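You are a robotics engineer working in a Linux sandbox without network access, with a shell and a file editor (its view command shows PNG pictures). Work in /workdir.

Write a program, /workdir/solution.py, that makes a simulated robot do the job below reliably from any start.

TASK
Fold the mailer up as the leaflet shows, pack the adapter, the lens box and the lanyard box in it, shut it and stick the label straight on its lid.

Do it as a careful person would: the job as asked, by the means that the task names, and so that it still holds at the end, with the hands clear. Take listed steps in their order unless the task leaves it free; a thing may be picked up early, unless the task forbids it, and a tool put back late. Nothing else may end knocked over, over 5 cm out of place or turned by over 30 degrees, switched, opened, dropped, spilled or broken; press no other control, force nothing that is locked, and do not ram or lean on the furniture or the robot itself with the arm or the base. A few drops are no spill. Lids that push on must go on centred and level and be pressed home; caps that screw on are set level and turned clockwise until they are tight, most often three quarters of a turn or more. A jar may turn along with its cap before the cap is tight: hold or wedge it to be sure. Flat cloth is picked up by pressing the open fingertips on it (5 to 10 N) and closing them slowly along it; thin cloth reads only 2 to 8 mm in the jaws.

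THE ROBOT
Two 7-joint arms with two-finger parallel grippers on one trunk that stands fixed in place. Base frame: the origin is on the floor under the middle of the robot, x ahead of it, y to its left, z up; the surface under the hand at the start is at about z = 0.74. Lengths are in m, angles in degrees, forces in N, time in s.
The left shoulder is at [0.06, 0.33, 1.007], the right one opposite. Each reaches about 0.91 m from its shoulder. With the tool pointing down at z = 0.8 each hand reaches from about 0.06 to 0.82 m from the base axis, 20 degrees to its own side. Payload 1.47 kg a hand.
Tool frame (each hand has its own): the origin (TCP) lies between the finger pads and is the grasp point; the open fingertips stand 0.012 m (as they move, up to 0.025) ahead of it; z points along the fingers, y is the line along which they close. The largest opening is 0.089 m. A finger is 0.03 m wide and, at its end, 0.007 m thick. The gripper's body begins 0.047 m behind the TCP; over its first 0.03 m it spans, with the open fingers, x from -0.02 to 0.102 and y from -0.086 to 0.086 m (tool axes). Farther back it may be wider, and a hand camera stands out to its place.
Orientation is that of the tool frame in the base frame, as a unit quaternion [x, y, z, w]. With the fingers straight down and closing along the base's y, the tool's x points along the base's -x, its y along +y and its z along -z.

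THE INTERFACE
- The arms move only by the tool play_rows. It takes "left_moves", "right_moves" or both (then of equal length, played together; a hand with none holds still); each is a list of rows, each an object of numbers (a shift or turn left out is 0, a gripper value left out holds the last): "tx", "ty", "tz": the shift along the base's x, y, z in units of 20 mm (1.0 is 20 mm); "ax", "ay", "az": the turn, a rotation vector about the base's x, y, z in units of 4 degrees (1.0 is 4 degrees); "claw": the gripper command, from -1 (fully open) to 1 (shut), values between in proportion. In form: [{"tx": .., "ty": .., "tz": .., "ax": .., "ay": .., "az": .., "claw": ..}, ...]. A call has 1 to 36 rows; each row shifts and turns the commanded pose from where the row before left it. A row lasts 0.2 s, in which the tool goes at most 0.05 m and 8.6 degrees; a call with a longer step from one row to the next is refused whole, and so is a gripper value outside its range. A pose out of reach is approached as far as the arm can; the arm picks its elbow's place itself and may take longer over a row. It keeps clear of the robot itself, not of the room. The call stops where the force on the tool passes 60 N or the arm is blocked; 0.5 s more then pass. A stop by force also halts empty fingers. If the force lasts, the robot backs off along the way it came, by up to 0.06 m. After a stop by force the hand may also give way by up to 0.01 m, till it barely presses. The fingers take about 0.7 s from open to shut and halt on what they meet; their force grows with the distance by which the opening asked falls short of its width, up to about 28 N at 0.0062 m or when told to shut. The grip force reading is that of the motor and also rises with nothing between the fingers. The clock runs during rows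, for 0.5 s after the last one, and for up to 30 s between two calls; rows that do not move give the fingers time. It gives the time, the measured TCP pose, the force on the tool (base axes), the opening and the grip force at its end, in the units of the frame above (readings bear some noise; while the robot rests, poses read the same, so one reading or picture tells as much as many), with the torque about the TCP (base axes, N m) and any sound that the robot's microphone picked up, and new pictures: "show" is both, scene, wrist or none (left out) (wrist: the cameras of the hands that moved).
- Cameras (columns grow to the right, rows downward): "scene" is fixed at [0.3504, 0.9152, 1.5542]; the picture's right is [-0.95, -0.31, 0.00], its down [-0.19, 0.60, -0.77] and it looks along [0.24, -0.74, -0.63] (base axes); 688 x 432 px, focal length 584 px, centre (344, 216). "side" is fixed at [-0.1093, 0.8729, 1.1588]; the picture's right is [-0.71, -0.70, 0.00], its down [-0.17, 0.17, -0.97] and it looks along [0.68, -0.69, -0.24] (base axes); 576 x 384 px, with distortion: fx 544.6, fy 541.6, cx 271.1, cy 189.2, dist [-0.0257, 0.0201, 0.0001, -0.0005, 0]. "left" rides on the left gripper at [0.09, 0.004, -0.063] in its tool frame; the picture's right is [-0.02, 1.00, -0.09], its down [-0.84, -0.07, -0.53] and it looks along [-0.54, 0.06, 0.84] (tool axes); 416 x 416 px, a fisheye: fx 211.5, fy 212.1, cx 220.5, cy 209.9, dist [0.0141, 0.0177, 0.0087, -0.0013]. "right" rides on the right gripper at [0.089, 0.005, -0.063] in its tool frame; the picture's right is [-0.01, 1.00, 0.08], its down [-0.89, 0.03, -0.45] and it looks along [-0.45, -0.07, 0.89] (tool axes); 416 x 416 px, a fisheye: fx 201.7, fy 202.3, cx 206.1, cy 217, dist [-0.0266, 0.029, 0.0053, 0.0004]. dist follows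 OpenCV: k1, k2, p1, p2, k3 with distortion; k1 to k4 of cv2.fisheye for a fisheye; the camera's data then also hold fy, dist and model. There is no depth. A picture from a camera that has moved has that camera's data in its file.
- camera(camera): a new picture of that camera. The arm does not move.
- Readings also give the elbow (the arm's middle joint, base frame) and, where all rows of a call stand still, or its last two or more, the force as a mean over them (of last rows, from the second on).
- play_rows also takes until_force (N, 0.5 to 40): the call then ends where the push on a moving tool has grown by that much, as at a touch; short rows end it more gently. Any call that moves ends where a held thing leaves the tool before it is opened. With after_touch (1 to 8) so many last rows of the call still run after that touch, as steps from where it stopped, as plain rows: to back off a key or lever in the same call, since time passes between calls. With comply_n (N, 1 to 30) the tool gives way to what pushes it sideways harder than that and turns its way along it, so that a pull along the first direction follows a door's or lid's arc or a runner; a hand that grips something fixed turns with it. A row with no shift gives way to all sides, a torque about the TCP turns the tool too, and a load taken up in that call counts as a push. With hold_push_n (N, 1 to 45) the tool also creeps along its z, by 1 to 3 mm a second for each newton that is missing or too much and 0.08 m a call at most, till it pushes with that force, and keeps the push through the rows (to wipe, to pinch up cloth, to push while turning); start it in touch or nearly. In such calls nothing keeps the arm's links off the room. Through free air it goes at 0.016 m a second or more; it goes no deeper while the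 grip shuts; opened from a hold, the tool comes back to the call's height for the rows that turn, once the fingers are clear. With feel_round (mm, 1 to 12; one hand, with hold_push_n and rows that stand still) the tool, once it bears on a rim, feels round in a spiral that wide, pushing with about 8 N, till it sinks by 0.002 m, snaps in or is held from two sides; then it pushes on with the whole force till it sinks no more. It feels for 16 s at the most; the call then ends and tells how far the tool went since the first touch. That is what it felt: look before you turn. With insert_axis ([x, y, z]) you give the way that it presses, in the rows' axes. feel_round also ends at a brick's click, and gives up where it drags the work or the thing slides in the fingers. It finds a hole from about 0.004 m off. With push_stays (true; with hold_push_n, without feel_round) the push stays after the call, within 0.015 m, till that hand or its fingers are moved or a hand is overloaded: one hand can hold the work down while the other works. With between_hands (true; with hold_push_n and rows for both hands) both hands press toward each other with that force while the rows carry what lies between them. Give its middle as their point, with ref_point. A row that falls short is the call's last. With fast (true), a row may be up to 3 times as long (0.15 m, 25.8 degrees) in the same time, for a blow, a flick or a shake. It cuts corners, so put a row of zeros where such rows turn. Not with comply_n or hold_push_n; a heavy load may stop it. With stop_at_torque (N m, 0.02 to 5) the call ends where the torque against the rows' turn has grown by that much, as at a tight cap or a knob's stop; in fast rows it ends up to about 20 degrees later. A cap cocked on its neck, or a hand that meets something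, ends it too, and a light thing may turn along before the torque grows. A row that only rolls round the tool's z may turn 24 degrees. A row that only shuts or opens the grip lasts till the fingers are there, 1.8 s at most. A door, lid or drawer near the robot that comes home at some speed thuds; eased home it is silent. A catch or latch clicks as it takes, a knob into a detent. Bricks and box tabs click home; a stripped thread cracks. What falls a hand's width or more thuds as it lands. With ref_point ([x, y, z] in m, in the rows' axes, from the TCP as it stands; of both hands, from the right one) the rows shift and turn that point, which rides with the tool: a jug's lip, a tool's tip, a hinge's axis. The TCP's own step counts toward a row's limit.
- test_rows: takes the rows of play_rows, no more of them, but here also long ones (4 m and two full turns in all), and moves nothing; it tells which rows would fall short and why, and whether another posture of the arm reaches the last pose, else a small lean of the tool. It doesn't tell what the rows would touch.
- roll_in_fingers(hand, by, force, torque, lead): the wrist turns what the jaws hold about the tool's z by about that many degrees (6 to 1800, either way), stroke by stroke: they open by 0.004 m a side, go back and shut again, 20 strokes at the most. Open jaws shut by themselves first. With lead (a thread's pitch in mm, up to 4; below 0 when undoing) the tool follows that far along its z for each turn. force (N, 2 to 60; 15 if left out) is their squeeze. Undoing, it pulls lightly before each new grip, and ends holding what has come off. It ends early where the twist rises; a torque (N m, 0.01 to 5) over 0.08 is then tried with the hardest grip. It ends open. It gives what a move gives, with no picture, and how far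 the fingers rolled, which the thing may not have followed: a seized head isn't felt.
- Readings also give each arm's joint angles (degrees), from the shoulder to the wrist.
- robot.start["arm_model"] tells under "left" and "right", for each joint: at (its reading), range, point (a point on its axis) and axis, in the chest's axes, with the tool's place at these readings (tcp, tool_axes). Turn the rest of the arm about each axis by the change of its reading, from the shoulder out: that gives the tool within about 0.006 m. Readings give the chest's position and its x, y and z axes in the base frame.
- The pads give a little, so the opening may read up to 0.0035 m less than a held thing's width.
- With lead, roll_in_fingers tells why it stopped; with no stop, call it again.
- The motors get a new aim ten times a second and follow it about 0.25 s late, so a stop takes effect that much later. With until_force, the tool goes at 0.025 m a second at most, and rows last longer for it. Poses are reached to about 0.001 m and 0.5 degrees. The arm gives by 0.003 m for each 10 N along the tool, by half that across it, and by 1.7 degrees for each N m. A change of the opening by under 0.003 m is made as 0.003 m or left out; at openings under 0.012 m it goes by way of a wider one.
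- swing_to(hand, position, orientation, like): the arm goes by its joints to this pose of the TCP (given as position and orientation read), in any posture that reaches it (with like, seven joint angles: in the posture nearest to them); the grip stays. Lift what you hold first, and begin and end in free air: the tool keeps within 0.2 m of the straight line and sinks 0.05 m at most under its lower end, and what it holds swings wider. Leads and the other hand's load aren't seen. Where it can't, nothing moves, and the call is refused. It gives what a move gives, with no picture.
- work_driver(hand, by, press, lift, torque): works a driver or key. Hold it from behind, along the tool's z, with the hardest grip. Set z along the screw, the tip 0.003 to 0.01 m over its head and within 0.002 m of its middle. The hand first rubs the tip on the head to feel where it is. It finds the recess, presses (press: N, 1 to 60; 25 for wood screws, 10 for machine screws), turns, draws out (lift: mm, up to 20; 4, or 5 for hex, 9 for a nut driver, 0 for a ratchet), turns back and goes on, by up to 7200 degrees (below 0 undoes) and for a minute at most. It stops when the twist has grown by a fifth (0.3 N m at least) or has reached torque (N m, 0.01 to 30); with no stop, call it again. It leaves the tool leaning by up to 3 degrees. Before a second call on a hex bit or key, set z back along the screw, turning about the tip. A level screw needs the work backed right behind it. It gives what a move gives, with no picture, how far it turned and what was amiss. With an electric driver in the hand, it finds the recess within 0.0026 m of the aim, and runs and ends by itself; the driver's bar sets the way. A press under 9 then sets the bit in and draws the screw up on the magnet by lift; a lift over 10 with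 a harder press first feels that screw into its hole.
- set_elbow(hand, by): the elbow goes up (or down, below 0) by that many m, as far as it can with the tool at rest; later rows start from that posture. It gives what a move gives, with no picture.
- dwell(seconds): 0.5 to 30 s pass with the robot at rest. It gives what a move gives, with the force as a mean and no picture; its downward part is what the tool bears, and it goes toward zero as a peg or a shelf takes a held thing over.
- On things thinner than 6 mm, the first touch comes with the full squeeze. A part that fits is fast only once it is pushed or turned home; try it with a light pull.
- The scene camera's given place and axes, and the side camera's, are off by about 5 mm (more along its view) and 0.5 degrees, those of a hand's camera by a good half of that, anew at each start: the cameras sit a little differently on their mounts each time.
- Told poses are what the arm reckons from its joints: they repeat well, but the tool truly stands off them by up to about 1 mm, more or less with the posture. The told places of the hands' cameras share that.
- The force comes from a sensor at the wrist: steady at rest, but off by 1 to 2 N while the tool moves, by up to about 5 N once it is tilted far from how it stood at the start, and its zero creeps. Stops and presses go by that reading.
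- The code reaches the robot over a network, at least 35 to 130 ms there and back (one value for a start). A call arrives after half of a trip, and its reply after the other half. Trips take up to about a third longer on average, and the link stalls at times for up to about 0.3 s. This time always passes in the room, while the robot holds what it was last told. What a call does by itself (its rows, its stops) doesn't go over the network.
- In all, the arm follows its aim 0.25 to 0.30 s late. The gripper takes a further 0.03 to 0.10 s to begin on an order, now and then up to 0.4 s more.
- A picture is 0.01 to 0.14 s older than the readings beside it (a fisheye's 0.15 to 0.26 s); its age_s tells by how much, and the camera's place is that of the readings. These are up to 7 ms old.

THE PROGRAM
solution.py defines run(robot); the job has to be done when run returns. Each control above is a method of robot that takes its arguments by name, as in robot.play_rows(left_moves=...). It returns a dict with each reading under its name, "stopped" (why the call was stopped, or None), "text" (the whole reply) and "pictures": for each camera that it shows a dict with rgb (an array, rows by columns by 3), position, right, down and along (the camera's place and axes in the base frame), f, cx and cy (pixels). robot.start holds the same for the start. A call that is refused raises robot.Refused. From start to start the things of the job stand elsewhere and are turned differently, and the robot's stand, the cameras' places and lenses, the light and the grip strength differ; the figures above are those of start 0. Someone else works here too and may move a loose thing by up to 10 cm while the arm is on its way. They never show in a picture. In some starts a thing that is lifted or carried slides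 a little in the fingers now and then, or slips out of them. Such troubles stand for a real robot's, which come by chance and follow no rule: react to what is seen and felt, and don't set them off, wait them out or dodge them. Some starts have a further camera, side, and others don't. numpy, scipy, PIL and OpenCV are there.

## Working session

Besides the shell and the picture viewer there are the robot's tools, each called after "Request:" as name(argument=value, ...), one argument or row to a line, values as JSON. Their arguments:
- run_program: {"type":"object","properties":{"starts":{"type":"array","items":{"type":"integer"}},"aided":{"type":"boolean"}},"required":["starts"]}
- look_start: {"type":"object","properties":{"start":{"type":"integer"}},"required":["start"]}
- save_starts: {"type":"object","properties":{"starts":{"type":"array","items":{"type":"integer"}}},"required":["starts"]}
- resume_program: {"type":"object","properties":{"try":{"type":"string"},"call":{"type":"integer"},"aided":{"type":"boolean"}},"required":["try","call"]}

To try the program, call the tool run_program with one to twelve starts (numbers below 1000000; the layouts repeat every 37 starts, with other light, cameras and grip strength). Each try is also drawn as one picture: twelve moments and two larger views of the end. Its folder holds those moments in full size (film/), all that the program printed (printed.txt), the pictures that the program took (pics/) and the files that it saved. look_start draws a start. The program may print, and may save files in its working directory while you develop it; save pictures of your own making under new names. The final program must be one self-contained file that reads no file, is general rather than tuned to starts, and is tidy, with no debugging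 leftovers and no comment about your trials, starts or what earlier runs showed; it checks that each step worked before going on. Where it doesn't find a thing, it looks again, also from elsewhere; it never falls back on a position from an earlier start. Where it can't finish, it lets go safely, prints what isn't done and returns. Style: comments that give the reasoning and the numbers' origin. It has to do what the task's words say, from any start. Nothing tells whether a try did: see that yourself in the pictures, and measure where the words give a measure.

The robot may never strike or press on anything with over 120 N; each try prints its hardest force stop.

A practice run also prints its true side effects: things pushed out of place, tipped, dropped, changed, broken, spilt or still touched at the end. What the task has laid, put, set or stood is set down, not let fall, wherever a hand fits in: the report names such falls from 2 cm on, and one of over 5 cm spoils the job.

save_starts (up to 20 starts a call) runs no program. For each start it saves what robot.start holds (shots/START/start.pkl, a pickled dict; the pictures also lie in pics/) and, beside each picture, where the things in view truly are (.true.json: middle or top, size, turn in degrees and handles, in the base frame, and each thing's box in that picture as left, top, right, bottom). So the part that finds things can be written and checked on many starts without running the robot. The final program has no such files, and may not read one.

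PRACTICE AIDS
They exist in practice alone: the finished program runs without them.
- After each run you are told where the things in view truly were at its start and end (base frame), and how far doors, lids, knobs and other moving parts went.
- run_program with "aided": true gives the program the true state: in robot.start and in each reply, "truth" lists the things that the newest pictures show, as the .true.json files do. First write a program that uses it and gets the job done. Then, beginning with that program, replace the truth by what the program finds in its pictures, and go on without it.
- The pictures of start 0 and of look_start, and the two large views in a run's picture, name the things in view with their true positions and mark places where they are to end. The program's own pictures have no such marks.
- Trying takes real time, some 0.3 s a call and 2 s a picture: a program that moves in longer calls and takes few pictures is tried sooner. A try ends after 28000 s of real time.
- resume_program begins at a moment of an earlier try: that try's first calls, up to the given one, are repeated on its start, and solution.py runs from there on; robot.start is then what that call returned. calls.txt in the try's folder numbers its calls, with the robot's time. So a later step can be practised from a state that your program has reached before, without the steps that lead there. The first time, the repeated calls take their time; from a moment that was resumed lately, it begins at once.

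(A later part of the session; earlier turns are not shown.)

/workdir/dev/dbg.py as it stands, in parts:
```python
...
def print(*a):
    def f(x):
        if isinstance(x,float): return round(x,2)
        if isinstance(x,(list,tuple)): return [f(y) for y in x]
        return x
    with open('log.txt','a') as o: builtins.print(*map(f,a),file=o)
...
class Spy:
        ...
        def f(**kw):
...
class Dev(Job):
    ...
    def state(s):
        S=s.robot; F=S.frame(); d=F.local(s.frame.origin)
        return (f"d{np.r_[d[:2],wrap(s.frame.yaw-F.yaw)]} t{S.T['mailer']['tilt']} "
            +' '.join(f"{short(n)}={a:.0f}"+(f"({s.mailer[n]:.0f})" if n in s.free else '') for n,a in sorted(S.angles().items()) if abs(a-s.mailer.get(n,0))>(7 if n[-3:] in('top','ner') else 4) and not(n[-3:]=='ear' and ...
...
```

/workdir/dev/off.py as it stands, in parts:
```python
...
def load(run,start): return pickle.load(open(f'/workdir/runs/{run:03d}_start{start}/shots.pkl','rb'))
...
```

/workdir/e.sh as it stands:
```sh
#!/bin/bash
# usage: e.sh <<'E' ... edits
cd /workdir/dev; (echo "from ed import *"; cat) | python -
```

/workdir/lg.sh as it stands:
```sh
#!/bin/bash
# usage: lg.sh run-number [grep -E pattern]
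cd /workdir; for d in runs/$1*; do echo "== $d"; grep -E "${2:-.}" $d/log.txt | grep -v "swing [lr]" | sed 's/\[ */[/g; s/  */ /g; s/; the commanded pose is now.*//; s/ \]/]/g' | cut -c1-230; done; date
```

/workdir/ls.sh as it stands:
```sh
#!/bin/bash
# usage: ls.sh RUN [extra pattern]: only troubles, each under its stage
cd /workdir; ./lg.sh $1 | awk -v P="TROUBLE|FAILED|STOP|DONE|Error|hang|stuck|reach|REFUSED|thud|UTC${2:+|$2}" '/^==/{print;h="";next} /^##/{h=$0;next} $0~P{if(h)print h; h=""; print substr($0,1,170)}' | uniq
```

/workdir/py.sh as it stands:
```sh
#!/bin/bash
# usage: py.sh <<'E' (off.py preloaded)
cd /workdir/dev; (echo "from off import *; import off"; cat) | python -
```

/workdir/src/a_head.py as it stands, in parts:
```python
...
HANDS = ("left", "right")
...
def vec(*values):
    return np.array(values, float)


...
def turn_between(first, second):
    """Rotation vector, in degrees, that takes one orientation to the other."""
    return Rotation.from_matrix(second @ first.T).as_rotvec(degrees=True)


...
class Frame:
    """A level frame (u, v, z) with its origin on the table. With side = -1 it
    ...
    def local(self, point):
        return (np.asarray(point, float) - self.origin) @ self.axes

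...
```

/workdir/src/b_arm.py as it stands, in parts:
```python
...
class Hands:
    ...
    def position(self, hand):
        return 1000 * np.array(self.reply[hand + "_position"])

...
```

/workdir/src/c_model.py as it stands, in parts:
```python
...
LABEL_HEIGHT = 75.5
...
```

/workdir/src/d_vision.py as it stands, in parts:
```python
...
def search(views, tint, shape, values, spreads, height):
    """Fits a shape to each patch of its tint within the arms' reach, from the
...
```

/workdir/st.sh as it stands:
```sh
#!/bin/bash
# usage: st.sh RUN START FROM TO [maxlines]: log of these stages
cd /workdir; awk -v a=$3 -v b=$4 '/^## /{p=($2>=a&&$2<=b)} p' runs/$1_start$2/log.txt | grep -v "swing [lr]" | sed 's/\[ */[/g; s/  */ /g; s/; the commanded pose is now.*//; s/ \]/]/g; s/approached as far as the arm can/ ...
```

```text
truly, at the start (base frame, m): mailer middle [0.594, -0.084, 0.745], turned -97.0 degrees; adapter middle [0.646, 0.363, 0.762], turned 2.0 degrees; mailer inside top [0.598, -0.085, 0.746], turned -97.0 degrees; lens box middle [0.561, 0.28, 0.759], turned 41.0 degrees; lanyard box middle [0.529, 0.18, 0.756], turned 70.0 degrees; label middle [0.602, -0.401, 0.819], turned -116.0 degrees; mailer right front ear middle [0.508, -0.185, 0.745], turned to -0.0 degrees (shut 90.0, open 0.0); mailer right wall top middle [0.577, -0.238, 0.745], turned to -0.0 degrees (shut 90.0, open 0.0); mailer right outer wall middle [0.58, -0.206, 0.745], turned to -0.0 degrees (shut 90.0, open 0.0); mailer right inner wall middle [0.573, -0.269, 0.745], turned to -0.0 degrees (shut 90.0, open 0.0); mailer front wall middle [0.52, -0.076, 0.745], turned to 0.0 degrees (shut 90.0, open 0.0); picking tray middle [0.581, 0.286, 0.748], turned 153.0 degrees; mailer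 left front ear middle [0.533, 0.033, 0.745], turned to -0.0 degrees (shut 90.0, open 0.0); mailer right back ear middle [0.655, -0.202, 0.745], turned to 0.0 degrees (shut 90.0, open 0.0); mailer left inner wall middle [0.616, 0.101, 0.745], turned to -0.0 degrees (shut 90.0, open 0.0); mailer left wall top middle [0.612, 0.07, 0.745], turned to -0.0 degrees (shut 90.0, open 0.0)
truly, at the end (base frame, m): mailer middle [0.54, -0.051, 0.745], turned -81.0 degrees; adapter middle [0.545, -0.046, 0.761], turned 99.0 degrees; mailer inside top [0.544, -0.05, 0.746], turned -81.0 degrees; lens box middle [0.554, -0.096, 0.758], turned -80.0 degrees; lanyard box middle [0.534, 0.002, 0.755], turned -81.0 degrees; label middle [0.542, -0.067, 0.803], turned -81.0 degrees; mailer left wall top middle [0.526, 0.038, 0.803], turned to 94.3 degrees (shut 90.0, open 0.0); mailer left back ear middle [0.552, 0.042, 0.772], turned to 89.4 degrees (shut 90.0, open 0.0); mailer left lid wing middle [0.529, 0.029, 0.78], turned to 92.7 degrees (shut 90.0, open 0.0); mailer left inner wall middle [0.527, 0.034, 0.774], turned to 84.9 degrees (shut 90.0, open 0.0); mailer left outer wall middle [0.526, 0.041, 0.774], turned to 89.5 degrees (shut 90.0, open 0.0); mailer lid middle [0.541, -0.051, 0.801], turned to 91.5 degrees (shut 90.0, open 0.0); mailer back wall middle [0.586, -0.044, 0.774], turned to 91.3 degrees (shut 90.0, open 0.0); mailer left front ear middle [0.5, 0.034, 0.773], turned to 89.4 degrees (shut 90.0, open 0.0); mailer tuck flap middle [0.497, -0.058, 0.773], turned to 88.1 degrees (shut 90.0, open 0.0); mailer front wall middle [0.494, -0.058, 0.774], turned to 89.1 degrees (shut 90.0, open 0.0)
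truly, parts that move: mailer right front ear turns from 90 (shut) to 0 (open) degrees: -0 at the start, -55.3 to 158.9 on the way, 89.4 at the end; mailer right wall top turns from 90 (shut) to 0 (open) degrees: -0 at the start, -0.5 to 99.1 on the way, 94.3 at the end; mailer right outer wall turns from 90 (shut) to 0 (open) degrees: -0 at the start, -6.6 to 90.4 on the way, 89.5 at the end; mailer right inner wall turns from 90 (shut) to 0 (open) degrees: -0 at the start, -0.7 to 103.9 on the way, 85 at the end; mailer front wall turns from 90 (shut) to 0 (open) degrees: 0 at the start, 0 to 154 on the way, 89.1 at the end; mailer left front ear turns from 90 (shut) to 0 (open) degrees: -0 at the start, -55.3 to 148.7 on the way, 89.4 at the end; mailer right back ear turns from 90 (shut) to 0 (open) degrees: 0 at the start, -27.8 to 147.3 on the way, 89.4 at the end; mailer left inner wall turns from 90 (shut) to 0 (open) degrees: -0 at the start, -0 to 110.1 on the way, 84.9 at the end

start 28: the program ran to its end; ended at 939 s after 499 calls; force stops 0; side effects: none; picture: runs/095_start28/film.png
truly, at the start (base frame, m): mailer middle [0.582, 0.119, 0.741], turned -82.0 degrees; adapter middle [0.564, 0.442, 0.757], turned 119.0 degrees; mailer inside top [0.586, 0.119, 0.742], turned -82.0 degrees; lens box middle [0.543, 0.522, 0.754], turned -35.0 degrees; lanyard box middle [0.511, 0.587, 0.752], turned 164.0 degrees; label middle [0.655, -0.219, 0.815], turned -102.0 degrees; mailer right front ear middle [0.524, -0.001, 0.741], turned to -0.0 degrees (shut 90.0, open 0.0); mailer right outer wall middle [0.599, -0.003, 0.741], turned to -0.0 degrees (shut 90.0, open 0.0); mailer right wall top middle [0.603, -0.035, 0.741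], turned to -0.0 degrees (shut 90.0, open 0.0); mailer right inner wall middle [0.608, -0.066, 0.741], turned to -0.0 degrees (shut 90.0, open 0.0); mailer front wall middle [0.507, 0.108, 0.741], turned to 0.0 degrees (shut 90.0, open 0.0); mailer right back ear middle [0.67, 0.02, 0.741], turned to 0.0 degrees (shut 90.0, open 0.0); mailer left front ear middle [0.493, 0.217, 0.741], turned to -0.0 degrees (shut 90.0, open 0.0); mailer back wall middle [0.657, 0.129, 0.741], turned to -0.0 degrees (shut 90.0, open 0.0); picking tray middle [0.534, 0.513, 0.744], turned 20.0 degrees; label feeder middle [0.707, -0.23, 0.777], turned -102.0 degrees
truly, at the end (base frame, m): mailer middle [0.529, 0.121, 0.741], turned -85.0 degrees; adapter middle [0.53, 0.122, 0.756], turned -84.0 degrees; mailer inside top [0.533, 0.121, 0.742], turned -85.0 degrees; lens box middle [0.535, 0.071, 0.753], turned 96.0 degrees; lanyard box middle [0.527, 0.174, 0.751], turned -84.0 degrees; label middle [0.531, 0.106, 0.799], turned -85.0 degrees; mailer left wall top middle [0.521, 0.21, 0.799], turned to 94.1 degrees (shut 90.0, open 0.0); mailer left lid wing middle [0.523, 0.202, 0.776], turned to 92.4 degrees (shut 90.0, open 0.0); mailer left back ear middle [0.546, 0.213, 0.768], turned to 89.4 degrees (shut 90.0, open 0.0); mailer left inner wall middle [0.521, 0.207, 0.77], turned to 85.2 degrees (shut 90.0, open 0.0); mailer left outer wall middle [0.52, 0.214, 0.77], turned to 89.5 degrees (shut 90.0, open 0.0); mailer lid middle [0.529, 0.121, 0.797], turned to 91.5 degrees (shut 90.0, open 0.0); mailer back wall middle [0.575, 0.125, 0.77], turned to 91.3 degrees (shut 90.0, open 0.0); mailer left front ear middle [0.494, 0.208, 0.769], turned to 89.4 degrees (shut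 90.0, open 0.0); mailer tuck flap middle [0.485, 0.117, 0.769], turned to 88.1 degrees (shut 90.0, open 0.0); mailer front wall middle [0.482, 0.116, 0.77], turned to 89.1 degrees (shut 90.0, open 0.0)
truly, parts that move: mailer right front ear turns from 90 (shut) to 0 (open) degrees: -0 at the start, -51.7 to 150.6 on the way, 89.4 at the end; mailer right outer wall turns from 90 (shut) to 0 (open) degrees: -0 at the start, -0 to 90.4 on the way, 89.5 at the end; mailer right wall top turns from 90 (shut) to 0 (open) degrees: -0 at the start, -0.4 to 99.2 on the way, 94.1 at the end; mailer right inner wall turns from 90 (shut) to 0 (open) degrees: -0 at the start, -0.7 to 109.8 on the way, 85.2 at the end; mailer front wall turns from 90 (shut) to 0 (open) degrees: 0 at the start, 0 to 153 on the way, 89.1 at the end; mailer right back ear turns from 90 (shut) to 0 (open) degrees: 0 at the start, -38.1 to 156.2 on the way, 89.4 at the end; mailer left front ear turns from 90 (shut) to 0 (open) degrees: -0 at the start, -51.7 to 155.5 on the way, 89.4 at the end; mailer back wall turns from 90 (shut) to 0 (open) degrees: -0 at the start, -0 to 150.9 on the way, 91.3 at the end

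start 43: the program ran to its end; ended at 1075 s after 583 calls; force stops 0; side effects: none; picture: runs/095_start43/film.png
truly, at the start (base frame, m): mailer middle [0.548, 0.008, 0.738], turned -80.0 degrees; adapter middle [0.555, 0.493, 0.753], turned 38.0 degrees; mailer inside top [0.552, 0.009, 0.739], turned -80.0 degrees; lens box middle [0.531, 0.412, 0.752], turned -34.0 degrees; lanyard box middle [0.456, 0.343, 0.749], turned -52.0 degrees; label middle [0.668, -0.244, 0.812], turned -97.0 degrees; mailer left inner wall middle [0.514, 0.192, 0.738], turned to -0.0 degrees (shut 90.0, open 0.0); picking tray middle [0.513, 0.427, 0.741], turned 149.0 degrees; mailer left wall top middle [0.52, 0.161, 0.738], turned to -0.0 degrees (shut 90.0, open 0.0); mailer front wall middle [0.474, -0.005, 0.738], turned to 0.0 degrees (shut 90.0, open 0.0); mailer left outer wall middle [0.526, 0.129, 0.738], turned to -0.0 degrees (shut 90.0, open 0.0); mailer left front ear middle [0.455, 0.103, 0.738], turned to -0.0 degrees (shut 90.0, open 0.0); mailer right front ear middle [0.495, -0.113, 0.738], turned to -0.0 degrees (shut 90.0, open 0.0); mailer left back ear middle [0.601, 0.13, 0.738], turned to 0.0 degrees (shut 90.0, open 0.0); mailer right outer wall middle [0.57, -0.112, 0.738], turned to -0.0 degrees (shut 90.0, open 0.0); mailer right wall top middle [0.576, -0.144, 0.738], turned to -0.0 degrees (shut 90.0, open 0.0)
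truly, at the end (base frame, m): mailer middle [0.532, 0.05, 0.738], turned -98.0 degrees; adapter middle [0.537, 0.05, 0.752], turned -97.0 degrees; mailer inside top [0.535, 0.049, 0.739], turned -98.0 degrees; lens box middle [0.53, 0.0, 0.751], turned 83.0 degrees; lanyard box middle [0.542, 0.098, 0.748], turned 80.0 degrees; label middle [0.529, 0.035, 0.796], turned -98.0 degrees; mailer left wall top middle [0.544, 0.139, 0.796], turned to 94.1 degrees (shut 90.0, open 0.0); mailer left back ear middle [0.569, 0.136, 0.765], turned to 89.4 degrees (shut 90.0, open 0.0); mailer left lid wing middle [0.544, 0.13, 0.773], turned to 92.1 degrees (shut 90.0, open 0.0); mailer left inner wall middle [0.543, 0.136, 0.767], turned to 85.2 degrees (shut 90.0, open 0.0); mailer left outer wall middle [0.544, 0.143, 0.767], turned to 89.5 degrees (shut 90.0, open 0.0); mailer lid middle [0.532, 0.05, 0.794], turned to 91.5 degrees (shut 90.0, open 0.0); mailer left front ear middle [0.517, 0.143, 0.766], turned to 89.4 degrees (shut 90.0, open 0.0); mailer back wall middle [0.577, 0.044, 0.767], turned to 91.3 degrees (shut 90.0, open 0.0); mailer tuck flap middle [0.488, 0.056, 0.766], turned to 88.1 degrees (shut 90.0, open 0.0); mailer front wall middle [0.485, 0.056, 0.767], turned to 89.1 degrees (shut 90.0, open 0.0)
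truly, parts that move: mailer left inner wall turns from 90 (shut) to 0 (open) degrees: -0 at the start, -2.1 to 110 on the way, 85.2 at the end; mailer left wall top turns from 90 (shut) to 0 (open) degrees: -0 at the start, -1 to 98.5 on the way, 94.1 at the end; mailer front wall turns from 90 (shut) to 0 (open) degrees: 0 at the start, 0 to 149.4 on the way, 89.1 at the end; mailer left outer wall turns from 90 (shut) to 0 (open) degrees: -0 at the start, -2.8 to 90.4 on the way, 89.5 at the end; mailer left front ear turns from 90 (shut) to 0 (open) degrees: -0 at the start, -37.9 to 153.9 on the way, 89.4 at the end; mailer right front ear turns from 90 (shut) to 0 (open) degrees: -0 at the start, -37.9 to 151.1 on the way, 89.4 at the end; mailer left back ear turns from 90 (shut) to 0 (open) degrees: 0 at the start, -18.7 to 143.3 on the way, 89.4 at the end; mailer right outer wall turns from 90 (shut) to 0 (open) degrees: -0 at the start, -0 to 90.4 on the way, 89.5 at the end

start 45: the program ran to its end; ended at 882 s after 461 calls; force stops 0; side effects: none; picture: runs/095_start45/film.png
truly, at the start (base frame, m): mailer middle [0.529, -0.221, 0.75], turned -71.0 degrees; adapter middle [0.579, 0.084, 0.765], turned 52.0 degrees; mailer inside top [0.533, -0.22, 0.751], turned -71.0 degrees; lens box middle [0.631, 0.14, 0.763], turned -168.0 degrees; lanyard box middle [0.707, 0.195, 0.761], turned -129.0 degrees; label middle [0.44, -0.524, 0.824], turned -122.0 degrees; mailer front wall middle [0.458, -0.246, 0.75], turned to 0.0 degrees (shut 90.0, open 0.0); mailer right front ear middle [0.495, -0.349, 0.75], turned to -0.0 degrees (shut 90.0, open 0.0); mailer right outer wall middle [0.569, -0.337, 0.75], turned to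 -0.0 degrees (shut 90.0, open 0.0); mailer right wall top middle [0.58, -0.367, 0.75], turned to -0.0 degrees (shut 90.0, open 0.0); mailer left front ear middle [0.423, -0.141, 0.75], turned to -0.0 degrees (shut 90.0, open 0.0); mailer right inner wall middle [0.59, -0.397, 0.75], turned to -0.0 degrees (shut 90.0, open 0.0); mailer back wall middle [0.601, -0.196, 0.75], turned to -0.0 degrees (shut 90.0, open 0.0); mailer right back ear middle [0.635, -0.301, 0.75], turned to 0.0 degrees (shut 90.0, open 0.0); mailer left outer wall middle [0.489, -0.105, 0.75], turned to -0.0 degrees (shut 90.0, open 0.0); label feeder middle [0.485, -0.552, 0.786], turned -122.0 degrees
truly, at the end (base frame, m): mailer middle [0.497, -0.165, 0.75], turned -100.0 degrees; adapter middle [0.504, -0.163, 0.764], turned -99.0 degrees; mailer inside top [0.501, -0.166, 0.751], turned -100.0 degrees; lens box middle [0.495, -0.214, 0.762], turned 82.0 degrees; lanyard box middle [0.51, -0.114, 0.76], turned -99.0 degrees; label middle [0.493, -0.18, 0.808], turned -101.0 degrees; mailer left wall top middle [0.512, -0.076, 0.808], turned to 93.6 degrees (shut 90.0, open 0.0); mailer left back ear middle [0.538, -0.081, 0.777], turned to 89.4 degrees (shut 90.0, open 0.0); mailer left lid wing middle [0.512, -0.086, 0.785], turned to 93.3 degrees (shut 90.0, open 0.0); mailer left inner wall middle [0.512, -0.08, 0.779], turned to 85.7 degrees (shut 90.0, open 0.0); mailer left outer wall middle [0.513, -0.073, 0.779], turned to 89.5 degrees (shut 90.0, open 0.0); mailer lid middle [0.497, -0.165, 0.806], turned to 91.5 degrees (shut 90.0, open 0.0); mailer back wall middle [0.542, -0.173, 0.779], turned to 91.3 degrees (shut 90.0, open 0.0); mailer left front ear middle [0.486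, -0.072, 0.778], turned to 89.4 degrees (shut 90.0, open 0.0); mailer tuck flap middle [0.454, -0.158, 0.778], turned to 88.0 degrees (shut 90.0, open 0.0); mailer front wall middle [0.451, -0.157, 0.779], turned to 89.1 degrees (shut 90.0, open 0.0)
truly, parts that move: mailer front wall turns from 90 (shut) to 0 (open) degrees: 0 at the start, 0 to 154 on the way, 89.1 at the end; mailer right front ear turns from 90 (shut) to 0 (open) degrees: -0 at the start, -55.1 to 150.1 on the way, 89.4 at the end; mailer right outer wall turns from 90 (shut) to 0 (open) degrees: -0 at the start, -1.7 to 90.4 on the way, 89.5 at the end; mailer right wall top turns from 90 (shut) to 0 (open) degrees: -0 at the start, -0.6 to 99.1 on the way, 94.5 at the end; mailer left front ear turns from 90 (shut) to 0 (open) degrees: -0 at the start, -55.1 to 150.5 on the way, 89.4 at the end; mailer right inner wall turns from 90 (shut) to 0 (open) degrees: -0 at the start, -1.5 to 109.5 on the way, 84.8 at the end; mailer back wall turns from 90 (shut) to 0 (open) degrees: -0 at the start, -0 to 151.8 on the way, 91.3 at the end; mailer right back ear turns from 90 (shut) to 0 (open) degrees: 0 at the start, -42.7 to 159.3 on the way, 89.4 at the end

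start 46: the program ran to its end; ended at 914 s after 484 calls; force stops 0; side effects: none; picture: runs/095_start46/film.png
truly, at the start (base frame, m): mailer middle [0.531, -0.11, 0.746], turned -114.0 degrees; adapter middle [0.626, 0.218, 0.762], turned -56.0 degrees; mailer inside top [0.535, -0.112, 0.748], turned -114.0 degrees; lens box middle [0.729, 0.369, 0.76], turned -23.0 degrees; lanyard box middle [0.666, 0.29, 0.758], turned 58.0 degrees; label middle [0.475, -0.405, 0.82], turned -100.0 degrees; mailer right outer wall middle [0.482, -0.222, 0.746], turned to -0.0 degrees (shut 90.0, open 0.0); mailer right front ear middle [0.419, -0.181, 0.746], turned to -0.0 degrees (shut 90.0, open 0.0); mailer right wall top middle [0.469, -0.252, 0.746], turned to -0.0 degrees (shut 90.0, open 0.0); mailer right inner wall middle [0.456, -0.281, 0.746], turned to -0.0 degrees (shut 90.0, open 0.0); mailer right back ear middle [0.555, -0.241, 0.746], turned to 0.0 degrees (shut 90.0, open 0.0); mailer left front ear middle [0.508, 0.02, 0.746], turned to -0.0 degrees (shut 90.0, open 0.0); mailer front wall middle [0.462, -0.08, 0.746], turned to 0.0 degrees (shut 90.0, open 0.0); mailer back wall middle [0.6, -0.141, 0.746], turned to -0.0 degrees (shut 90.0, open 0.0); mailer left inner wall middle [0.606, 0.06, 0.746], turned to -0.0 degrees (shut 90.0, open 0.0); mailer left wall top middle [0.594, 0.032, 0.746], turned to -0.0 degrees (shut 90.0, open 0.0)
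truly, at the end (base frame, m): mailer middle [0.547, -0.048, 0.746], turned -90.0 degrees; adapter middle [0.551, -0.047, 0.761], turned 90.0 degrees; mailer inside top [0.551, -0.048, 0.748], turned -90.0 degrees; lens box middle [0.55, -0.099, 0.759], turned 90.0 degrees; lanyard box middle [0.549, 0.002, 0.757], turned -90.0 degrees; label middle [0.544, -0.063, 0.804], turned -91.0 degrees; mailer left wall top middle [0.547, 0.042, 0.804], turned to 94.0 degrees (shut 90.0, open 0.0); mailer left back ear middle [0.573, 0.042, 0.773], turned to 89.4 degrees (shut 90.0, open 0.0); mailer left lid wing middle [0.549, 0.033, 0.781], turned to 92.8 degrees (shut 90.0, open 0.0); mailer left inner wall middle [0.547, 0.039, 0.776], turned to 85.3 degrees (shut 90.0, open 0.0); mailer left outer wall middle [0.547, 0.046, 0.776], turned to 89.5 degrees (shut 90.0, open 0.0); mailer lid middle [0.547, -0.048, 0.802], turned to 91.5 degrees (shut 90.0, open 0.0); mailer left front ear middle [0.52, 0.042, 0.774], turned to 89.4 degrees (shut 90.0, open 0.0); mailer back wall middle [0.593, -0.048, 0.776], turned to 91.3 degrees (shut 90.0, open 0.0); mailer tuck flap middle [0.503, -0.048, 0.775], turned to 88.0 degrees (shut 90.0, open 0.0); mailer front wall middle [0.5, -0.048, 0.775], turned to 89.1 degrees (shut 90.0, open 0.0)
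truly, parts that move: mailer right outer wall turns from 90 (shut) to 0 (open) degrees: -0 at the start, -4.2 to 90.4 on the way, 89.5 at the end; mailer right front ear turns from 90 (shut) to 0 (open) degrees: -0 at the start, -40.7 to 156 on the way, 89.4 at the end; mailer right wall top turns from 90 (shut) to 0 (open) degrees: -0 at the start, -0.4 to 99.3 on the way, 94.6 at the end; mailer right inner wall turns from 90 (shut) to 0 (open) degrees: -0 at the start, -0.7 to 109.9 on the way, 84.7 at the end; mailer right back ear turns from 90 (shut) to 0 (open) degrees: 0 at the start, -39.9 to 158.3 on the way, 89.4 at the end; mailer left front ear turns from 90 (shut) to 0 (open) degrees: -0 at the start, -40.7 to 150.9 on the way, 89.4 at the end; mailer front wall turns from 90 (shut) to 0 (open) degrees: 0 at the start, 0 to 150.1 on the way, 89.1 at the end; mailer back wall turns from 90 (shut) to 0 (open) degrees: -0 at the start, -0.5 to 151.3 on the way, 91.3 at the end

start 50: the program ran to its end; ended at 936 s after 491 calls; force stops 0; side effects: none; picture: runs/095_start50/film.png
truly, at the start (base frame, m): mailer middle [0.535, -0.005, 0.738], turned -139.0 degrees; adapter middle [0.478, 0.363, 0.754], turned -83.0 degrees; mailer inside top [0.537, -0.008, 0.74], turned -139.0 degrees; lens box middle [0.575, 0.387, 0.752], turned 168.0 degrees; lanyard box middle [0.64, 0.428, 0.75], turned 61.0 degrees; label middle [0.544, -0.302, 0.812], turned -108.0 degrees; picking tray middle [0.574, 0.402, 0.742], turned -68.0 degrees; mailer left front ear middle [0.57, 0.123, 0.738], turned to -0.0 degrees (shut 90.0, open 0.0); mailer right outer wall middle [0.442, -0.084, 0.738], turned to -0.0 degrees (shut 90.0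, open 0.0); mailer right back ear middle [0.499, -0.132, 0.738], turned to 0.0 degrees (shut 90.0, open 0.0); mailer right wall top middle [0.417, -0.106, 0.738], turned to -0.0 degrees (shut 90.0, open 0.0); mailer back wall middle [0.584, -0.062, 0.738], turned to -0.0 degrees (shut 90.0, open 0.0); mailer right front ear middle [0.403, -0.02, 0.738], turned to -0.0 degrees (shut 90.0, open 0.0); mailer front wall middle [0.486, 0.052, 0.738], turned to 0.0 degrees (shut 90.0, open 0.0); mailer right inner wall middle [0.393, -0.126, 0.738], turned to -0.0 degrees (shut 90.0, open 0.0); mailer right lid wing middle [0.554, -0.185, 0.738], turned to 0.0 degrees (shut 90.0, open 0.0)
truly, at the end (base frame, m): mailer middle [0.503, 0.046, 0.738], turned -92.0 degrees; adapter middle [0.508, 0.045, 0.753], turned 88.0 degrees; mailer inside top [0.507, 0.046, 0.74], turned -92.0 degrees; lens box middle [0.505, -0.004, 0.751], turned -92.0 degrees; lanyard box middle [0.508, 0.095, 0.749], turned -92.0 degrees; label middle [0.501, 0.032, 0.796], turned -92.0 degrees; mailer left wall top middle [0.505, 0.136, 0.796], turned to 93.9 degrees (shut 90.0, open 0.0); mailer left back ear middle [0.531, 0.135, 0.765], turned to 89.4 degrees (shut 90.0, open 0.0); mailer left lid wing middle [0.507, 0.127, 0.773], turned to 92.8 degrees (shut 90.0, open 0.0); mailer left inner wall middle [0.505, 0.132, 0.768], turned to 85.4 degrees (shut 90.0, open 0.0); mailer left outer wall middle [0.506, 0.139, 0.768], turned to 89.5 degrees (shut 90.0, open 0.0); mailer lid middle [0.503, 0.046, 0.794], turned to 91.5 degrees (shut 90.0, open 0.0); mailer left front ear middle [0.479, 0.137, 0.766], turned to 89.4 degrees (shut 90.0, open 0.0); mailer back wall middle [0.549, 0.045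, 0.767], turned to 91.3 degrees (shut 90.0, open 0.0); mailer tuck flap middle [0.459, 0.047, 0.766], turned to 88.0 degrees (shut 90.0, open 0.0); mailer front wall middle [0.456, 0.047, 0.767], turned to 89.1 degrees (shut 90.0, open 0.0)
truly, parts that move: mailer left front ear turns from 90 (shut) to 0 (open) degrees: -0 at the start, -48.4 to 150.4 on the way, 89.4 at the end; mailer right outer wall turns from 90 (shut) to 0 (open) degrees: -0 at the start, -0 to 90.4 on the way, 89.5 at the end; mailer right back ear turns from 90 (shut) to 0 (open) degrees: 0 at the start, -37.4 to 157.4 on the way, 89.4 at the end; mailer right wall top turns from 90 (shut) to 0 (open) degrees: -0 at the start, -0.5 to 99 on the way, 94.4 at the end; mailer back wall turns from 90 (shut) to 0 (open) degrees: -0 at the start, -0 to 150.6 on the way, 91.3 at the end; mailer right front ear turns from 90 (shut) to 0 (open) degrees: -0 at the start, -48.4 to 149.3 on the way, 89.4 at the end; mailer front wall turns from 90 (shut) to 0 (open) degrees: 0 at the start, 0 to 152.1 on the way, 89.1 at the end; mailer right inner wall turns from 90 (shut) to 0 (open) degrees: -0 at the start, -0.7 to 109.5 on the way, 84.9 at the end
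```

```bash
cd /workdir; cp -r src tmp/src_095; ./ls.sh 095 "pitch" | grep -v "left the tool" | awk '/^==/{print;h="";next} /^##/{h=$0;next} /DONE/{next} {if(h&&$0!~/^pitch/)print h; h=""; print}' | cut -c1-150 | head -70
```

```text
== runs/095_start18
pitch 35
== runs/095_start19
## 5 fold the left side call 134 t=291
TROUBLE Trouble('the inner wall does not come against the outer one')
pitch 35
== runs/095_start20
## 6 fold the right side call 186 t=367
TROUBLE Trouble('the inner wall does not come against the outer one')
pitch 25
TROUBLE Trouble('the label is not in the jaws')
pitch 35
TROUBLE Trouble('the label is not in the jaws')
pitch 45
== runs/095_start21
pitch 45
== runs/095_start23
pitch 45
== runs/095_start26
pitch 45
== runs/095_start27
## 6 fold the right side call 195 t=371
TROUBLE Trouble('the side wall has not come up')
pitch 25
== runs/095_start28
## 5 fold the left side call 135 t=282
TROUBLE Trouble('the inner wall does not come against the outer one')
pitch 25
== runs/095_start43
## 5 fold the left side call 138 t=284
TROUBLE Trouble('the inner wall does not come against the outer one')
pitch 35
TROUBLE Trouble('the label is not in the jaws')
pitch 25
TROUBLE Trouble('the label is not in the jaws')
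pitch 45
== runs/095_start45
pitch 55
== runs/095_start46
## 7 pack the lens box call 235 t=455
TROUBLE Trouble('the fingers met something beside the lens box')
 [256] play_rows: ['left hand out of reach, approached as far as the arm can: row 1 (row 1: the arm is stretched; short by 0.024 m and 0.0 degrees)']
pitch 55
== runs/095_start50
## 7 pack the lens box call 237 t=475
 [257] play_rows: ['heard: thud']
pitch 35
## 16 press the label on straight call 480 t=910
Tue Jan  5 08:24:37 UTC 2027
```

```bash
cd /workdir; sed -n 1,24p src/a_head.py; grep -n "print(" src/*.py | cut -c1-110; grep -n "note(" src/*.py | grep -v "; self.note" 
```

```text
import re
from collections import namedtuple
from functools import partial
from itertools import chain, product

import cv2
import numpy as np
from scipy import ndimage, sparse
from scipy.sparse.csgraph import dijkstra
from scipy.spatial.transform import Rotation

HANDS = ("left", "right")
HAND = {-1: "left", 1: "right"}  # the hand that serves each side of the mailer
UP = np.array([0.0, 0.0, 1.0])
DOWN = -UP


class Trouble(Exception):
    """A step did not work; the text says which."""


# ---------------------------------------------------------------- geometry

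def vec(*values):
src/f_job.py:476:        print("ears", [self.mailer[ear] for ear in ears])
src/f_job.py:540:        print("rolled", rolled - missed)
src/f_job.py:594:        print("wing", flap_angle(view, self.mailer, wing))
src/g_pack.py:136:        print("in box", len(seen) / width / length, seen.mean(axis=0) if len(seen) else 0)
src/g_pack.py:251:        print("pitch", self.pitches[-1])
src/g_pack.py:281:        print("label", seen["u"] - middle[0], seen["v"] - middle[1], seen["turn"], cv2.mean(
src/g_pack.py:377:                print(f"Trying to {name}: {trouble}.")
src/g_pack.py:391:    print("Not done: " + "; ".join(name for name, _ in steps) if steps else "The mailer is p
```

```bash
cd /workdir; ./st.sh 095 20 15 15 32; ./st.sh 095 43 15 15 18;  ./st.sh 095 50 7 7 12; ./st.sh 095 46 7 7 8
```

```text
## 15 lay the label on the lid call 440 t=842
pitch 25
 448 under R [385 55 77] w18.7 [1 -1 0] d[1.4 -0.3 -0.] t0 lab[356 77 67]y-17t0
 450 pinched R [385 53 81] w0.0 [1 0 0] d[1.4 -0.3 -0.] t0 lab[356 73 75]y-17t0
 455 lifted R [384 54 94] w0.0 [0 0 -1] d[1.4 -0.3 -0.] t0 lab[356 73 76]y-17t0
 460 loc l m0.88/210 mv [0 0 0] d[1.9 -0. -0.1] t0 lab[356 73 76]y-17t0
 464 over L [-74 54 134] w0.0 [0 1 0] d[1.9 -0. -0.1] t0 lab[356 73 76]y-17t0
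label 3.28 -67.38 -1.12 0.55
TROUBLE Trouble('the label is not in the jaws')
 467 fail L [-74 54 134] w0.0 [0 1 0] d[1.9 -0. -0.1] t0 lab[356 73 76]y-17t0
 468 fail R [52 0 108] w0.0 [1 0 0] d[1.9 -0. -0.1] t0 lab[356 73 76]y-17t0
pitch 35
 484 under R [386 56 76] w24.8 [0 0 0] d[1.9 -0. -0.1] t0 lab[356 77 67]y-17t0
 486 pinched R [386 53 82] w0.0 [1 0 0] d[1.9 -0. -0.1] t0 lab[356 73 76]y-17t0
 491 lifted R [386 53 94] w0.0 [0 0 -1] d[1.9 -0. -0.1] t0 lab[356 73 76]y-17t0
 496 loc l m0.86/207 mv [0 0 0] d[2. -0. -0.2] t0 lab[356 73 76]y-17t0
 500 over L [-72 55 134] w0.0 [0 1 0] d[2. -0. -0.2] t0 lab[356 73 76]y-17t0
label 0.0 0.0 0.0 0.02
TROUBLE Trouble('the label is not in the jaws')
 503 fail L [-72 55 134] w0.0 [0 1 0] d[2. -0. -0.2] t0 lab[356 73 76]y-17t0
 504 fail R [52 0 108] w0.0 [0 0 -1] d[2. -0. -0.2] t0 lab[356 73 76]y-17t0
pitch 45
 521 under R [388 59 69] w34.9 [0 0 0] d[2. -0. -0.2] t0 lab[356 73 76]y-17t0
 523 pinched R [385 50 78] w0.4 [0 -7 4] d[2. -0. -0.2] t0 lab[356 76 83]y-17t0
 528 lifted R [386 52 90] w0.4 [0 0 0] d[2. -0. -0.2] t0 lab[357 78 89]y-18t18
 533 loc l m0.87/193 mv [0 0 0] d[2. -0.1 0.] t0 lab[360 84 141]y-14t49
 537 over L [-73 55 134] w0.0 [0 1 0] d[2. -0.1 0.] t0 lab[17 7 92]y3t45
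label 0.15 -0.08 0.33 0.98
 541 laid L [-73 53 134] w0.0 [0 1 0] d[2. -1.1 0.] t0 lab[16 0 66]y0t1
 543 tacked L [35 4 66] w0.0 [-1 -1 11] d[2. -1.1 0.] t0 lab[16 0 66]y0t1
 545 off L [35 4 66] w0.0 [-1 0 9] d[2. -1.1 0.] t0 lab[16 0 61]y0t3
## 15 lay the label on the lid call 467 t=896
pitch 35
 475 under R [309 167 76] w24.8 [2 -1 0] d[-0.3 -0.3 0.3] t0 lab[271 179 67]y1t0
 477 pinched R [309 164 82] w0.0 [2 -1 0] d[-0.3 -0.3 0.3] t0 lab[272 176 76]y1t0
 482 lifted R [309 164 95] w0.0 [2 -1 0] d[-0.3 -0.3 0.3] t0 lab[272 176 76]y1t0
 487 loc l m0.95/193 mv [0 0 0] d[-0.5 0. 0.1] t0 lab[272 176 76]y1t0
 491 over L [-75 54 135] w0.0 [0 -2 0] d[-0.5 0. 0.1] t0 lab[272 176 76]y1t0
label 1.57 -67.22 -0.51 0.49
TROUBLE Trouble('the label is not in the jaws')
 494 fail L [-75 54 135] w0.0 [0 -2 0] d[-0.5 0. 0.1] t0 lab[272 176 76]y1t0
 495 fail R [52 -1 109] w0.0 [2 -1 -1] d[-0.5 0. 0.1] t0 lab[272 176 76]y1t0
pitch 25
 511 under R [309 166 78] w18.4 [2 -1 0] d[-0.5 0. 0.1] t0 lab[271 179 67]y1t0
 513 pinched R [310 164 83] w0.0 [2 -1 0] d[-0.5 0. 0.1] t0 lab[272 176 75]y1t0
 518 lifted R [309 164 95] w0.0 [2 -1 -1] d[-0.5 0. 0.1] t0 lab[272 176 76]y1t0
 523 loc l m0.91/197 mv [0 0 0] d[-1. -0.3 0.1] t0 lab[272 176 76]y1t0
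 527 over L [-75 55 135] w0.0 [0 -2 0] d[-1. -0.3 0.1] t0 lab[272 176 76]y1t0
label 0.0 0.0 0.0 0.02
## 7 pack the lens box call 237 t=475
 249 gripped lens box seen 40.5 g6.1 L [-345 60 11] w39.7 [0 0 1] d[-0.2 0.6 0.5] t0 
 256 loc r m0.89/217 mv [0 -1 0] d[-0.4 -0. 0.7] t0 F(89) B(88) lid(1) 
 [257] STOP stopped in row 11 (left hand): the held thing left the tool
 [257] play_rows: ['heard: thud']
TROUBLE Trouble('stopped in row 11 (left hand): the held thing left the tool
 258 fail L [36 -4 88] w36.0 [-1 0 1] d[-0.4 -0. 0.7] t0 len[37 -8 14]y1t0
 259 fail R [191 3 135] w0.0 [1 1 0] d[-0.4 -0. 0.7] t0 len[37 -8 14]y1t0
 271 loc r m0.91/215 mv [0 0 0] d[-0.2 0.4 0.7] t0 F=89(89) lid=-1(1) B(88) len[37 -8 14]y1t0
in box 1.15 [39.4 -8.8 25.3]
 277 gripped lens box seen 40.5 g6.2 L [35 -9 10] w39.7 [-1 -1 1] d[0.8 0.4 -0.3] t0 len[36 -9 14]y0t0
 283 loc r m0.90/219 mv [0 0 0] d[0.5 0.3 -0.2] t0 F(89) B(88) lid(0) 
## 7 pack the lens box call 235 t=455
TROUBLE Trouble('the fingers met something beside the lens box')
 246 fail L [-422 180 26] w52.4 [1 0 1] d[-1.1 -0.6 -0.1] t0 RW=-5 
 247 fail R [200 -2 126] w0.0 [0 0 0] d[-1.1 -0.6 -0.1] t0 RW=-5 
 [256] play_rows: ['left hand out of reach, : row 1 (row 1: the arm is stretched; short by 0.024 m and 0.0 degrees)']
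 267 gripped lens box seen 42.6 g8.0 L [-401 154 11] w42.0 [1 0 0] d[-1.1 -0.6 -0.1] t0 RW=-5 
 275 loc r m0.90/254 mv [1 0 0] d[-0. -0.3 -0.1] t0 RW=-5 F(88) B(88) lid(1) 
 277 over L [36 -6 89] w42.0 [1 0 0] d[-0. -0.3 -0.1] t0 RW=-5 len[36 -5 93]y0t0
```

```bash
cd /workdir; for s in 18 19 21 23 26 27 28 45 46 50; do echo -n "$s "; ./st.sh 095 $s 15 15 32 | grep -E "pitch|under|pinched" | sed 's/d\[.*t0 lab/lab/; s/^ [0-9]* //' | tr '\n' ' '; echo; done
./py.sh <<'E'
for st in (20,43,18,19,21,23,26,27,28,45,46,50):
    d=state(95,st,16); S=load(95,st); s=[s for s in S if s['stage']==15][0]; t=s['T']['label']; f=d['feeder']
    F=Frame(1000*np.array(t['centre']),t['yaw'])
    print(st,F.local(vec(f['x'],f['y'],f['z']+LABEL_HEIGHT)),round(f['yaw']-t['yaw'],1),t['size'],t['foot_top_z'],round(d['z0'],1),round(f['z'],1))
E
```

```text
18 pitch 35 under R [392 132 71] w24.8 [0 -1 0] lab[358 123 75]y31t0 pinched R [394 128 77] w0.3 [0 -4 0] lab[358 123 81]y31t0 
19 pitch 35 under R [401 -2 71] w25.0 [0 0 0] lab[378 24 75]y-35t0 pinched R [398 -6 77] w0.3 [-1 -3 0] lab[379 26 81]y-34t0 
21 pitch 45 under R [419 56 71] w34.7 [0 0 0] lab[386 68 75]y-10t0 pinched R [418 48 78] w0.3 [-1 -3 1] lab[386 70 82]y-10t0 
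23 pitch 45 under R [524 0 71] w34.1 [-1 0 0] lab[492 -8 75]y22t0 pinched R [527 -7 78] w0.5 [-1 -3 0] lab[490 -8 82]y22t0 
26 pitch 45 under R [374 115 71] w33.9 [0 0 0] lab[339 124 75]y-6t0 pinched R [373 108 79] w0.3 [0 1 0] lab[340 127 83]y-6t5 
27 pitch 25 under R [377 -25 73] w18.3 [1 2 2] lab[354 6 75]y-35t0 pinched R [376 -26 77] w0.3 [1 2 2] lab[354 7 79]y-35t0 
28 pitch 25 under R [382 75 73] w18.8 [0 0 1] lab[350 96 76]y-17t0 pinched R [380 72 78] w0.4 [0 -4 4] lab[350 97 80]y-17t0 
45 pitch 55 under R [398 -5 68] w49.7 [0 0 0] lab[364 6 76]y-22t0 pinched R [392 -18 79] w0.3 [-1 -2 0] lab[365 10 84]y-22t0 
46 pitch 55 under R [389 -76 69] w50.1 [0 0 0] lab[354 -71 75]y-11t0 pinched R [386 -90 78] w0.4 [-1 -2 0] lab[354 -71 84]y-11t0 
50 pitch 35 under R [379 36 71] w24.8 [1 0 -1] lab[346 53 75]y-16t0 pinched R [377 32 77] w0.3 [1 -2 -1] lab[346 55 81]y-16t0 
20 [-0.1  1.3 -1.1] 0.4 [0.08, 0.06, 0.0] [0.816, 0.817] 741.3 740.4
43 [-0.   0.7 -0.1] 0.0 [0.08, 0.06, 0.0] [0.811, 0.812] 736.3 736.4
18 [-0.8  0.8  0.6] 0.3 [0.08, 0.06, 0.0] [0.82, 0.821] 744.9 745.1
19 [-0.5  1.3  0.5] 0.6 [0.08, 0.06, 0.0] [0.825, 0.826] 750.3 750.0
21 [0.7 0.  0.1] 0.1 [0.08, 0.06, 0.0] [0.823, 0.823] 747.6 747.6
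23 [-0.4  1.3  0.6] -0.0 [0.08, 0.06, 0.0] [0.811, 0.812] 735.9 736.1
26 [0.5 0.6 0.5] 0.4 [0.08, 0.06, 0.0] [0.812, 0.813] 736.9 737.0
27 [1.1 0.  0.3] 0.6 [0.08, 0.06, 0.0] [0.818, 0.819] 743.6 743.8
28 [ 0.2  0.8 -0.1] 0.1 [0.08, 0.06, 0.0] [0.814, 0.815] 739.3 739.4
45 [0.4 0.7 0.1] 0.4 [0.08, 0.06, 0.0] [0.824, 0.824] 748.3 748.6
46 [-0.2  0.5  0.9] -0.1 [0.08, 0.06, 0.0] [0.82, 0.821] 744.9 745.4
50 [0.3 1.7 0.6] 0.2 [0.08, 0.06, 0.0] [0.812, 0.813] 736.9 737.1
```

```bash
cd /workdir; ./py.sh <<'E'
for st in (20,43,18,19,21,23,26,27,28,45,46,50):
    S={s['n']:s for s in load(95,st)}; out=[]
    for k in range(1,18):
        d=state(95,st,k); s=S.get(d['n'])
        if s:
            for h in HANDS:
                e=1000*np.array(s['reply'][h+'_position'])-d['command'][h][0]
                a=np.linalg.norm(turn_between(d['command'][h][1],Rotation.from_quat(s['reply'][h+'_orientation']).as_matrix()))
                if np.linalg.norm(e)>1.6 or a>0.6: out.append(f"{k}{h[0]}{np.int32(np.round(e))}{a:.1f}".replace('  ',' '))
    print(st,*out)
E
grep -n "STOP\|swing right\|^## \|TROUBLE" runs/095_start20/log.txt | cut -c1-110 | sed -n '/## 6/,$p' | head -40
```

```text
20 1l[-1 2 1]0.2 3l[-1 2 1]0.3 4l[-1 2 1]0.1 11r[2 0 6]0.5 14l[2 0 0]0.1 14r[1 2 5]0.7 15r[1 1 5]0.6
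43 5l[-1 1 1]0.3 11r[1 0 4]0.6 14r[0 0 4]0.4 15r[ 1 -1 4]0.5
18 3l[-1 -2 0]0.2 8l[-2 -1 0]0.1 9l[-2 1 0]0.1 9r[0 2 0]0.2 11l[-1 3 0]0.2 11r[1 2 5]0.4 14r[1 3 5]0.3 17l[ 2 0 -1]0.2
19 3l[ 0 -2 -1]0.3 4l[ 1 -1 0]0.1 11r[1 1 4]0.2 14l[-2 0 -1]0.3 14r[1 4 4]0.4
21 3r[ 1 1 -1]0.3 4r[0 2 0]0.2 5l[-1 1 0]0.3 9l[-2 -1 0]0.2 9r[-1 -2 0]0.1 11l[ 0 0 -2]0.1 11r[ 0 -1 5]0.7 14l[-2 1 -1]0.3
23 3r[ 0 -2 -1]0.3 4l[ 0 -1 -1]0.1 4r[ 2 0 -1]0.2 11r[1 0 4]0.4 14l[-3 0 1]0.4 14r[-1 1 1]0.1
26 9l[-2 -2 1]0.3 11r[0 0 4]0.2 14l[-2 2 -1]0.2
27 1r[1 2 0]0.5 4r[-1 2 -1]0.1 11r[1 1 3]0.6 14r[0 1 3]0.6 15l[1 2 0]0.0
28 5l[-1 1 1]0.2 11r[1 1 6]0.5 14l[ 2 -2 0]0.3 14r[-1 1 2]0.3
45 3r[ 2 1 -1]0.3 4l[-2 1 0]0.2 4r[ 1 1 -2]0.3 11r[1 0 4]0.5 14l[ 2 -1 0]0.3 14r[ 2 -1 4]0.3 15r[ 1 -2 4]0.3
46 11r[0 0 5]0.9 14r[ 1 -1 5]0.8
50 11r[0 0 5]0.7 14l[-2 -1 0]0.2 14r[0 0 5]0.7
55:## 6 fold the right side call 186 t=367
59:  [203] swing right [-48  22  57 116  14  48 -92] [   2   13    1  114   36   55 -107]
69:TROUBLE Trouble('the inner wall does not come against the outer one')
80:  [256] swing right [-39  19  47 115  21  50 -97] [   2   13    1  113   36   56 -107]
83:## 7 pack the lens box call 259 t=500
92:## 8 pack the lanyard box call 287 t=546
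100:## 9 make room for the adapter call 315 t=592
106:## 10 pack the adapter call 336 t=630
114:## 11 fold the right wing call 361 t=673
119:## 12 fold the left wing call 376 t=708
124:## 13 crease the tuck call 391 t=746
131:## 14 shut the lid call 414 t=798
141:## 15 lay the label on the lid call 440 t=842
149:TROUBLE Trouble('the label is not in the jaws')
159:TROUBLE Trouble('the label is not in the jaws')
162:  [514] swing right [ 17   5 -26 124  17  40 -94] [ -9   5   0 125  13  38 -91]
173:## 16 press the label on straight call 546 t=995
174:  [548] swing right [ 17 -35 -29 153 -21  30   4] [-10 -31   0 153  10  29 -19]
```

```bash
cd /workdir; ./e.sh <<'E'
sub('b','''        if "row's line" in stopped:
            along = after.position - before.position
            part = (self.position(hand) - before.position) @ along / (along @ along + 1e-9)
''','''        if "row's line" in stopped and not np.allclose(after.position, before.position):
            along = after.position - before.position
            part = (self.position(hand) - before.position) @ along / (along @ along)
''')
E
for s in 18 19 20 21 23 26 27 28 43 45 46 50; do ./st.sh 095 $s 5 6 200 | grep -E "^ [0-9]+ (45|low|shut|seat) |click" | python3 -c "
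import sys,re
out='$s '
for l in sys.stdin:
    if 'click' in l: out+='C '; continue
    k=l.split()[1]; m=[x for x in re.findall(r'([LR]) \[(-?\d+) (-?\d+) (-?\d+)\] w([\d.]+) \[(-?\d+) (-?\d+) (-?\d+)\]',l) if abs(int(x[2])+6)<8][0]; h=m[0]
    g=lambda n:(re.search(h+n+r'=(-?\d+)',l) or [0,'?'])[1]
    if k=='45': out+='\n   '+h+f' T{g(\"T\")} I{g(\"I\")} |'
    else: out+=f' {k} u{abs(int(m[1]))} z{m[3]} w{float(m[4]):.0f} f{m[7]} T{g(\"T\")} I{g(\"I\")} |'
print(out)"; done
```

```text
18 
   L T97 I10 | low u82 z21 w43 f2 T98 I? | shut u90 z19 w10 f4 T74 I106 |C  seat u90 z15 w10 f26 T93 I88 |
   R T97 I10 | low u81 z21 w41 f3 T99 I? | shut u90 z20 w10 f5 T69 I111 |C  seat u90 z18 w10 f23 T80 I100 |
19 
   L T94 I14 | low u83 z22 w43 f4 T96 I64 | shut u85 z24 w22 f13 T70 I105 |
   L T77 I102 | low u85 z21 w42 f1 T77 I102 | shut u90 z18 w10 f1 T70 I110 |C  seat u90 z16 w10 f25 T80 I100 |
   R T99 I10 | low u83 z20 w42 f2 T98 I? | shut u90 z20 w10 f6 T64 I116 | seat u90 z19 w10 f27 T69 I111 |C 
20 
   L T96 I14 | low u82 z20 w41 f2 T97 I? | shut u90 z17 w10 f4 T72 I108 |C  seat u90 z16 w10 f27 T81 I100 |
   R T98 I10 | low u82 z21 w43 f3 T99 I? | shut u86 z24 w18 f14 T79 I88 |C 
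   R T80 I99 | low u84 z20 w42 f0 T80 I99 | shut u89 z17 w10 f0 T77 I103 | seat u90 z18 w10 f26 T78 I103 |
21 
   L T95 I12 | low u83 z21 w43 f1 T97 I? | shut u90 z18 w10 f3 T71 I109 |C  seat u90 z11 w10 f13 T82 I99 |
   R T99 I10 | low u82 z20 w42 f0 T98 I? | shut u90 z17 w10 f2 T76 I104 |C  seat u90 z11 w10 f13 T82 I98 |
23 
   L T99 I10 | low u83 z21 w42 f2 T98 I? | shut u89 z18 w10 f4 T75 I106 |C  seat u90 z15 w10 f23 T81 I99 |
   R T99 I10 | low u83 z20 w43 f0 T99 I? | shut u91 z19 w10 f7 T70 I110 |C  seat u91 z13 w10 f22 T81 I99 |
26 
   L T96 I12 | low u84 z21 w44 f0 T97 I? | shut u90 z18 w10 f3 T72 I108 |C  seat u90 z7 w10 f8 T80 I101 |
   R T99 I10 | low u84 z20 w41 f1 T99 I? | shut u91 z18 w10 f4 T71 I109 |C  seat u91 z8 w10 f10 T80 I101 |
27 
   L T97 I10 | low u81 z21 w44 f1 T98 I? | shut u90 z19 w10 f4 T70 I110 |C  seat u89 z14 w10 f17 T80 I100 |
   R T99 I10 | low u84 z21 w42 f1 T99 I? | shut u91 z18 w10 f2 T76 I104 |C  seat u91 z11 w10 f15 T81 I100 |
28 
   L T98 I10 | low u82 z22 w43 f4 T99 I? | shut u84 z28 w22 f24 T99 I? |
   L T74 I39 | low u85 z21 w43 f1 T98 I? | shut u90 z19 w10 f1 T70 I110 |C  seat u90 z16 w10 f30 T85 I95 |
   R T97 I9 | low u82 z22 w42 f3 T99 I? | shut u90 z21 w10 f6 T70 I110 |C  seat u90 z19 w10 f26 T80 I100 |
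43 
   L T96 I11 | low u82 z23 w44 f5 T97 I? | shut u81 z26 w31 f17 T98 I? |
   L T72 I38 | low u85 z21 w43 f2 T96 I? | shut u91 z21 w10 f5 T70 I110 |C  seat u91 z19 w10 f31 T83 I97 |
   R T99 I10 | low u82 z22 w43 f3 T99 I? | shut u90 z23 w10 f11 T70 I110 |C  seat u90 z17 w10 f25 T84 I96 |
45 
   L T98 I10 | low u83 z21 w41 f2 T98 I? | shut u90 z20 w10 f6 T70 I110 | seat u90 z20 w10 f30 T71 I109 |C 
   R T98 I10 | low u82 z21 w43 f0 T99 I? | shut u90 z19 w10 f4 T71 I110 |C  seat u90 z12 w10 f21 T81 I100 |
46 
   L T96 I11 | low u83 z22 w42 f2 T97 I? | shut u90 z20 w10 f5 T70 I110 |C  seat u90 z19 w10 f28 T80 I101 |
   R T98 I10 | low u81 z22 w42 f3 T99 I? | shut u90 z19 w10 f6 T70 I110 |C  seat u90 z15 w10 f23 T81 I99 |
50 
   L T98 I10 | low u84 z21 w41 f1 T98 I? | shut u91 z20 w10 f6 T71 I109 | seat u91 z14 w10 f18 T77 I103 |C 
   R T99 I10 | low u84 z20 w41 f0 T99 I? | shut u90 z20 w10 f4 T71 I110 |C  seat u90 z11 w10 f14 T80 I100 |
```

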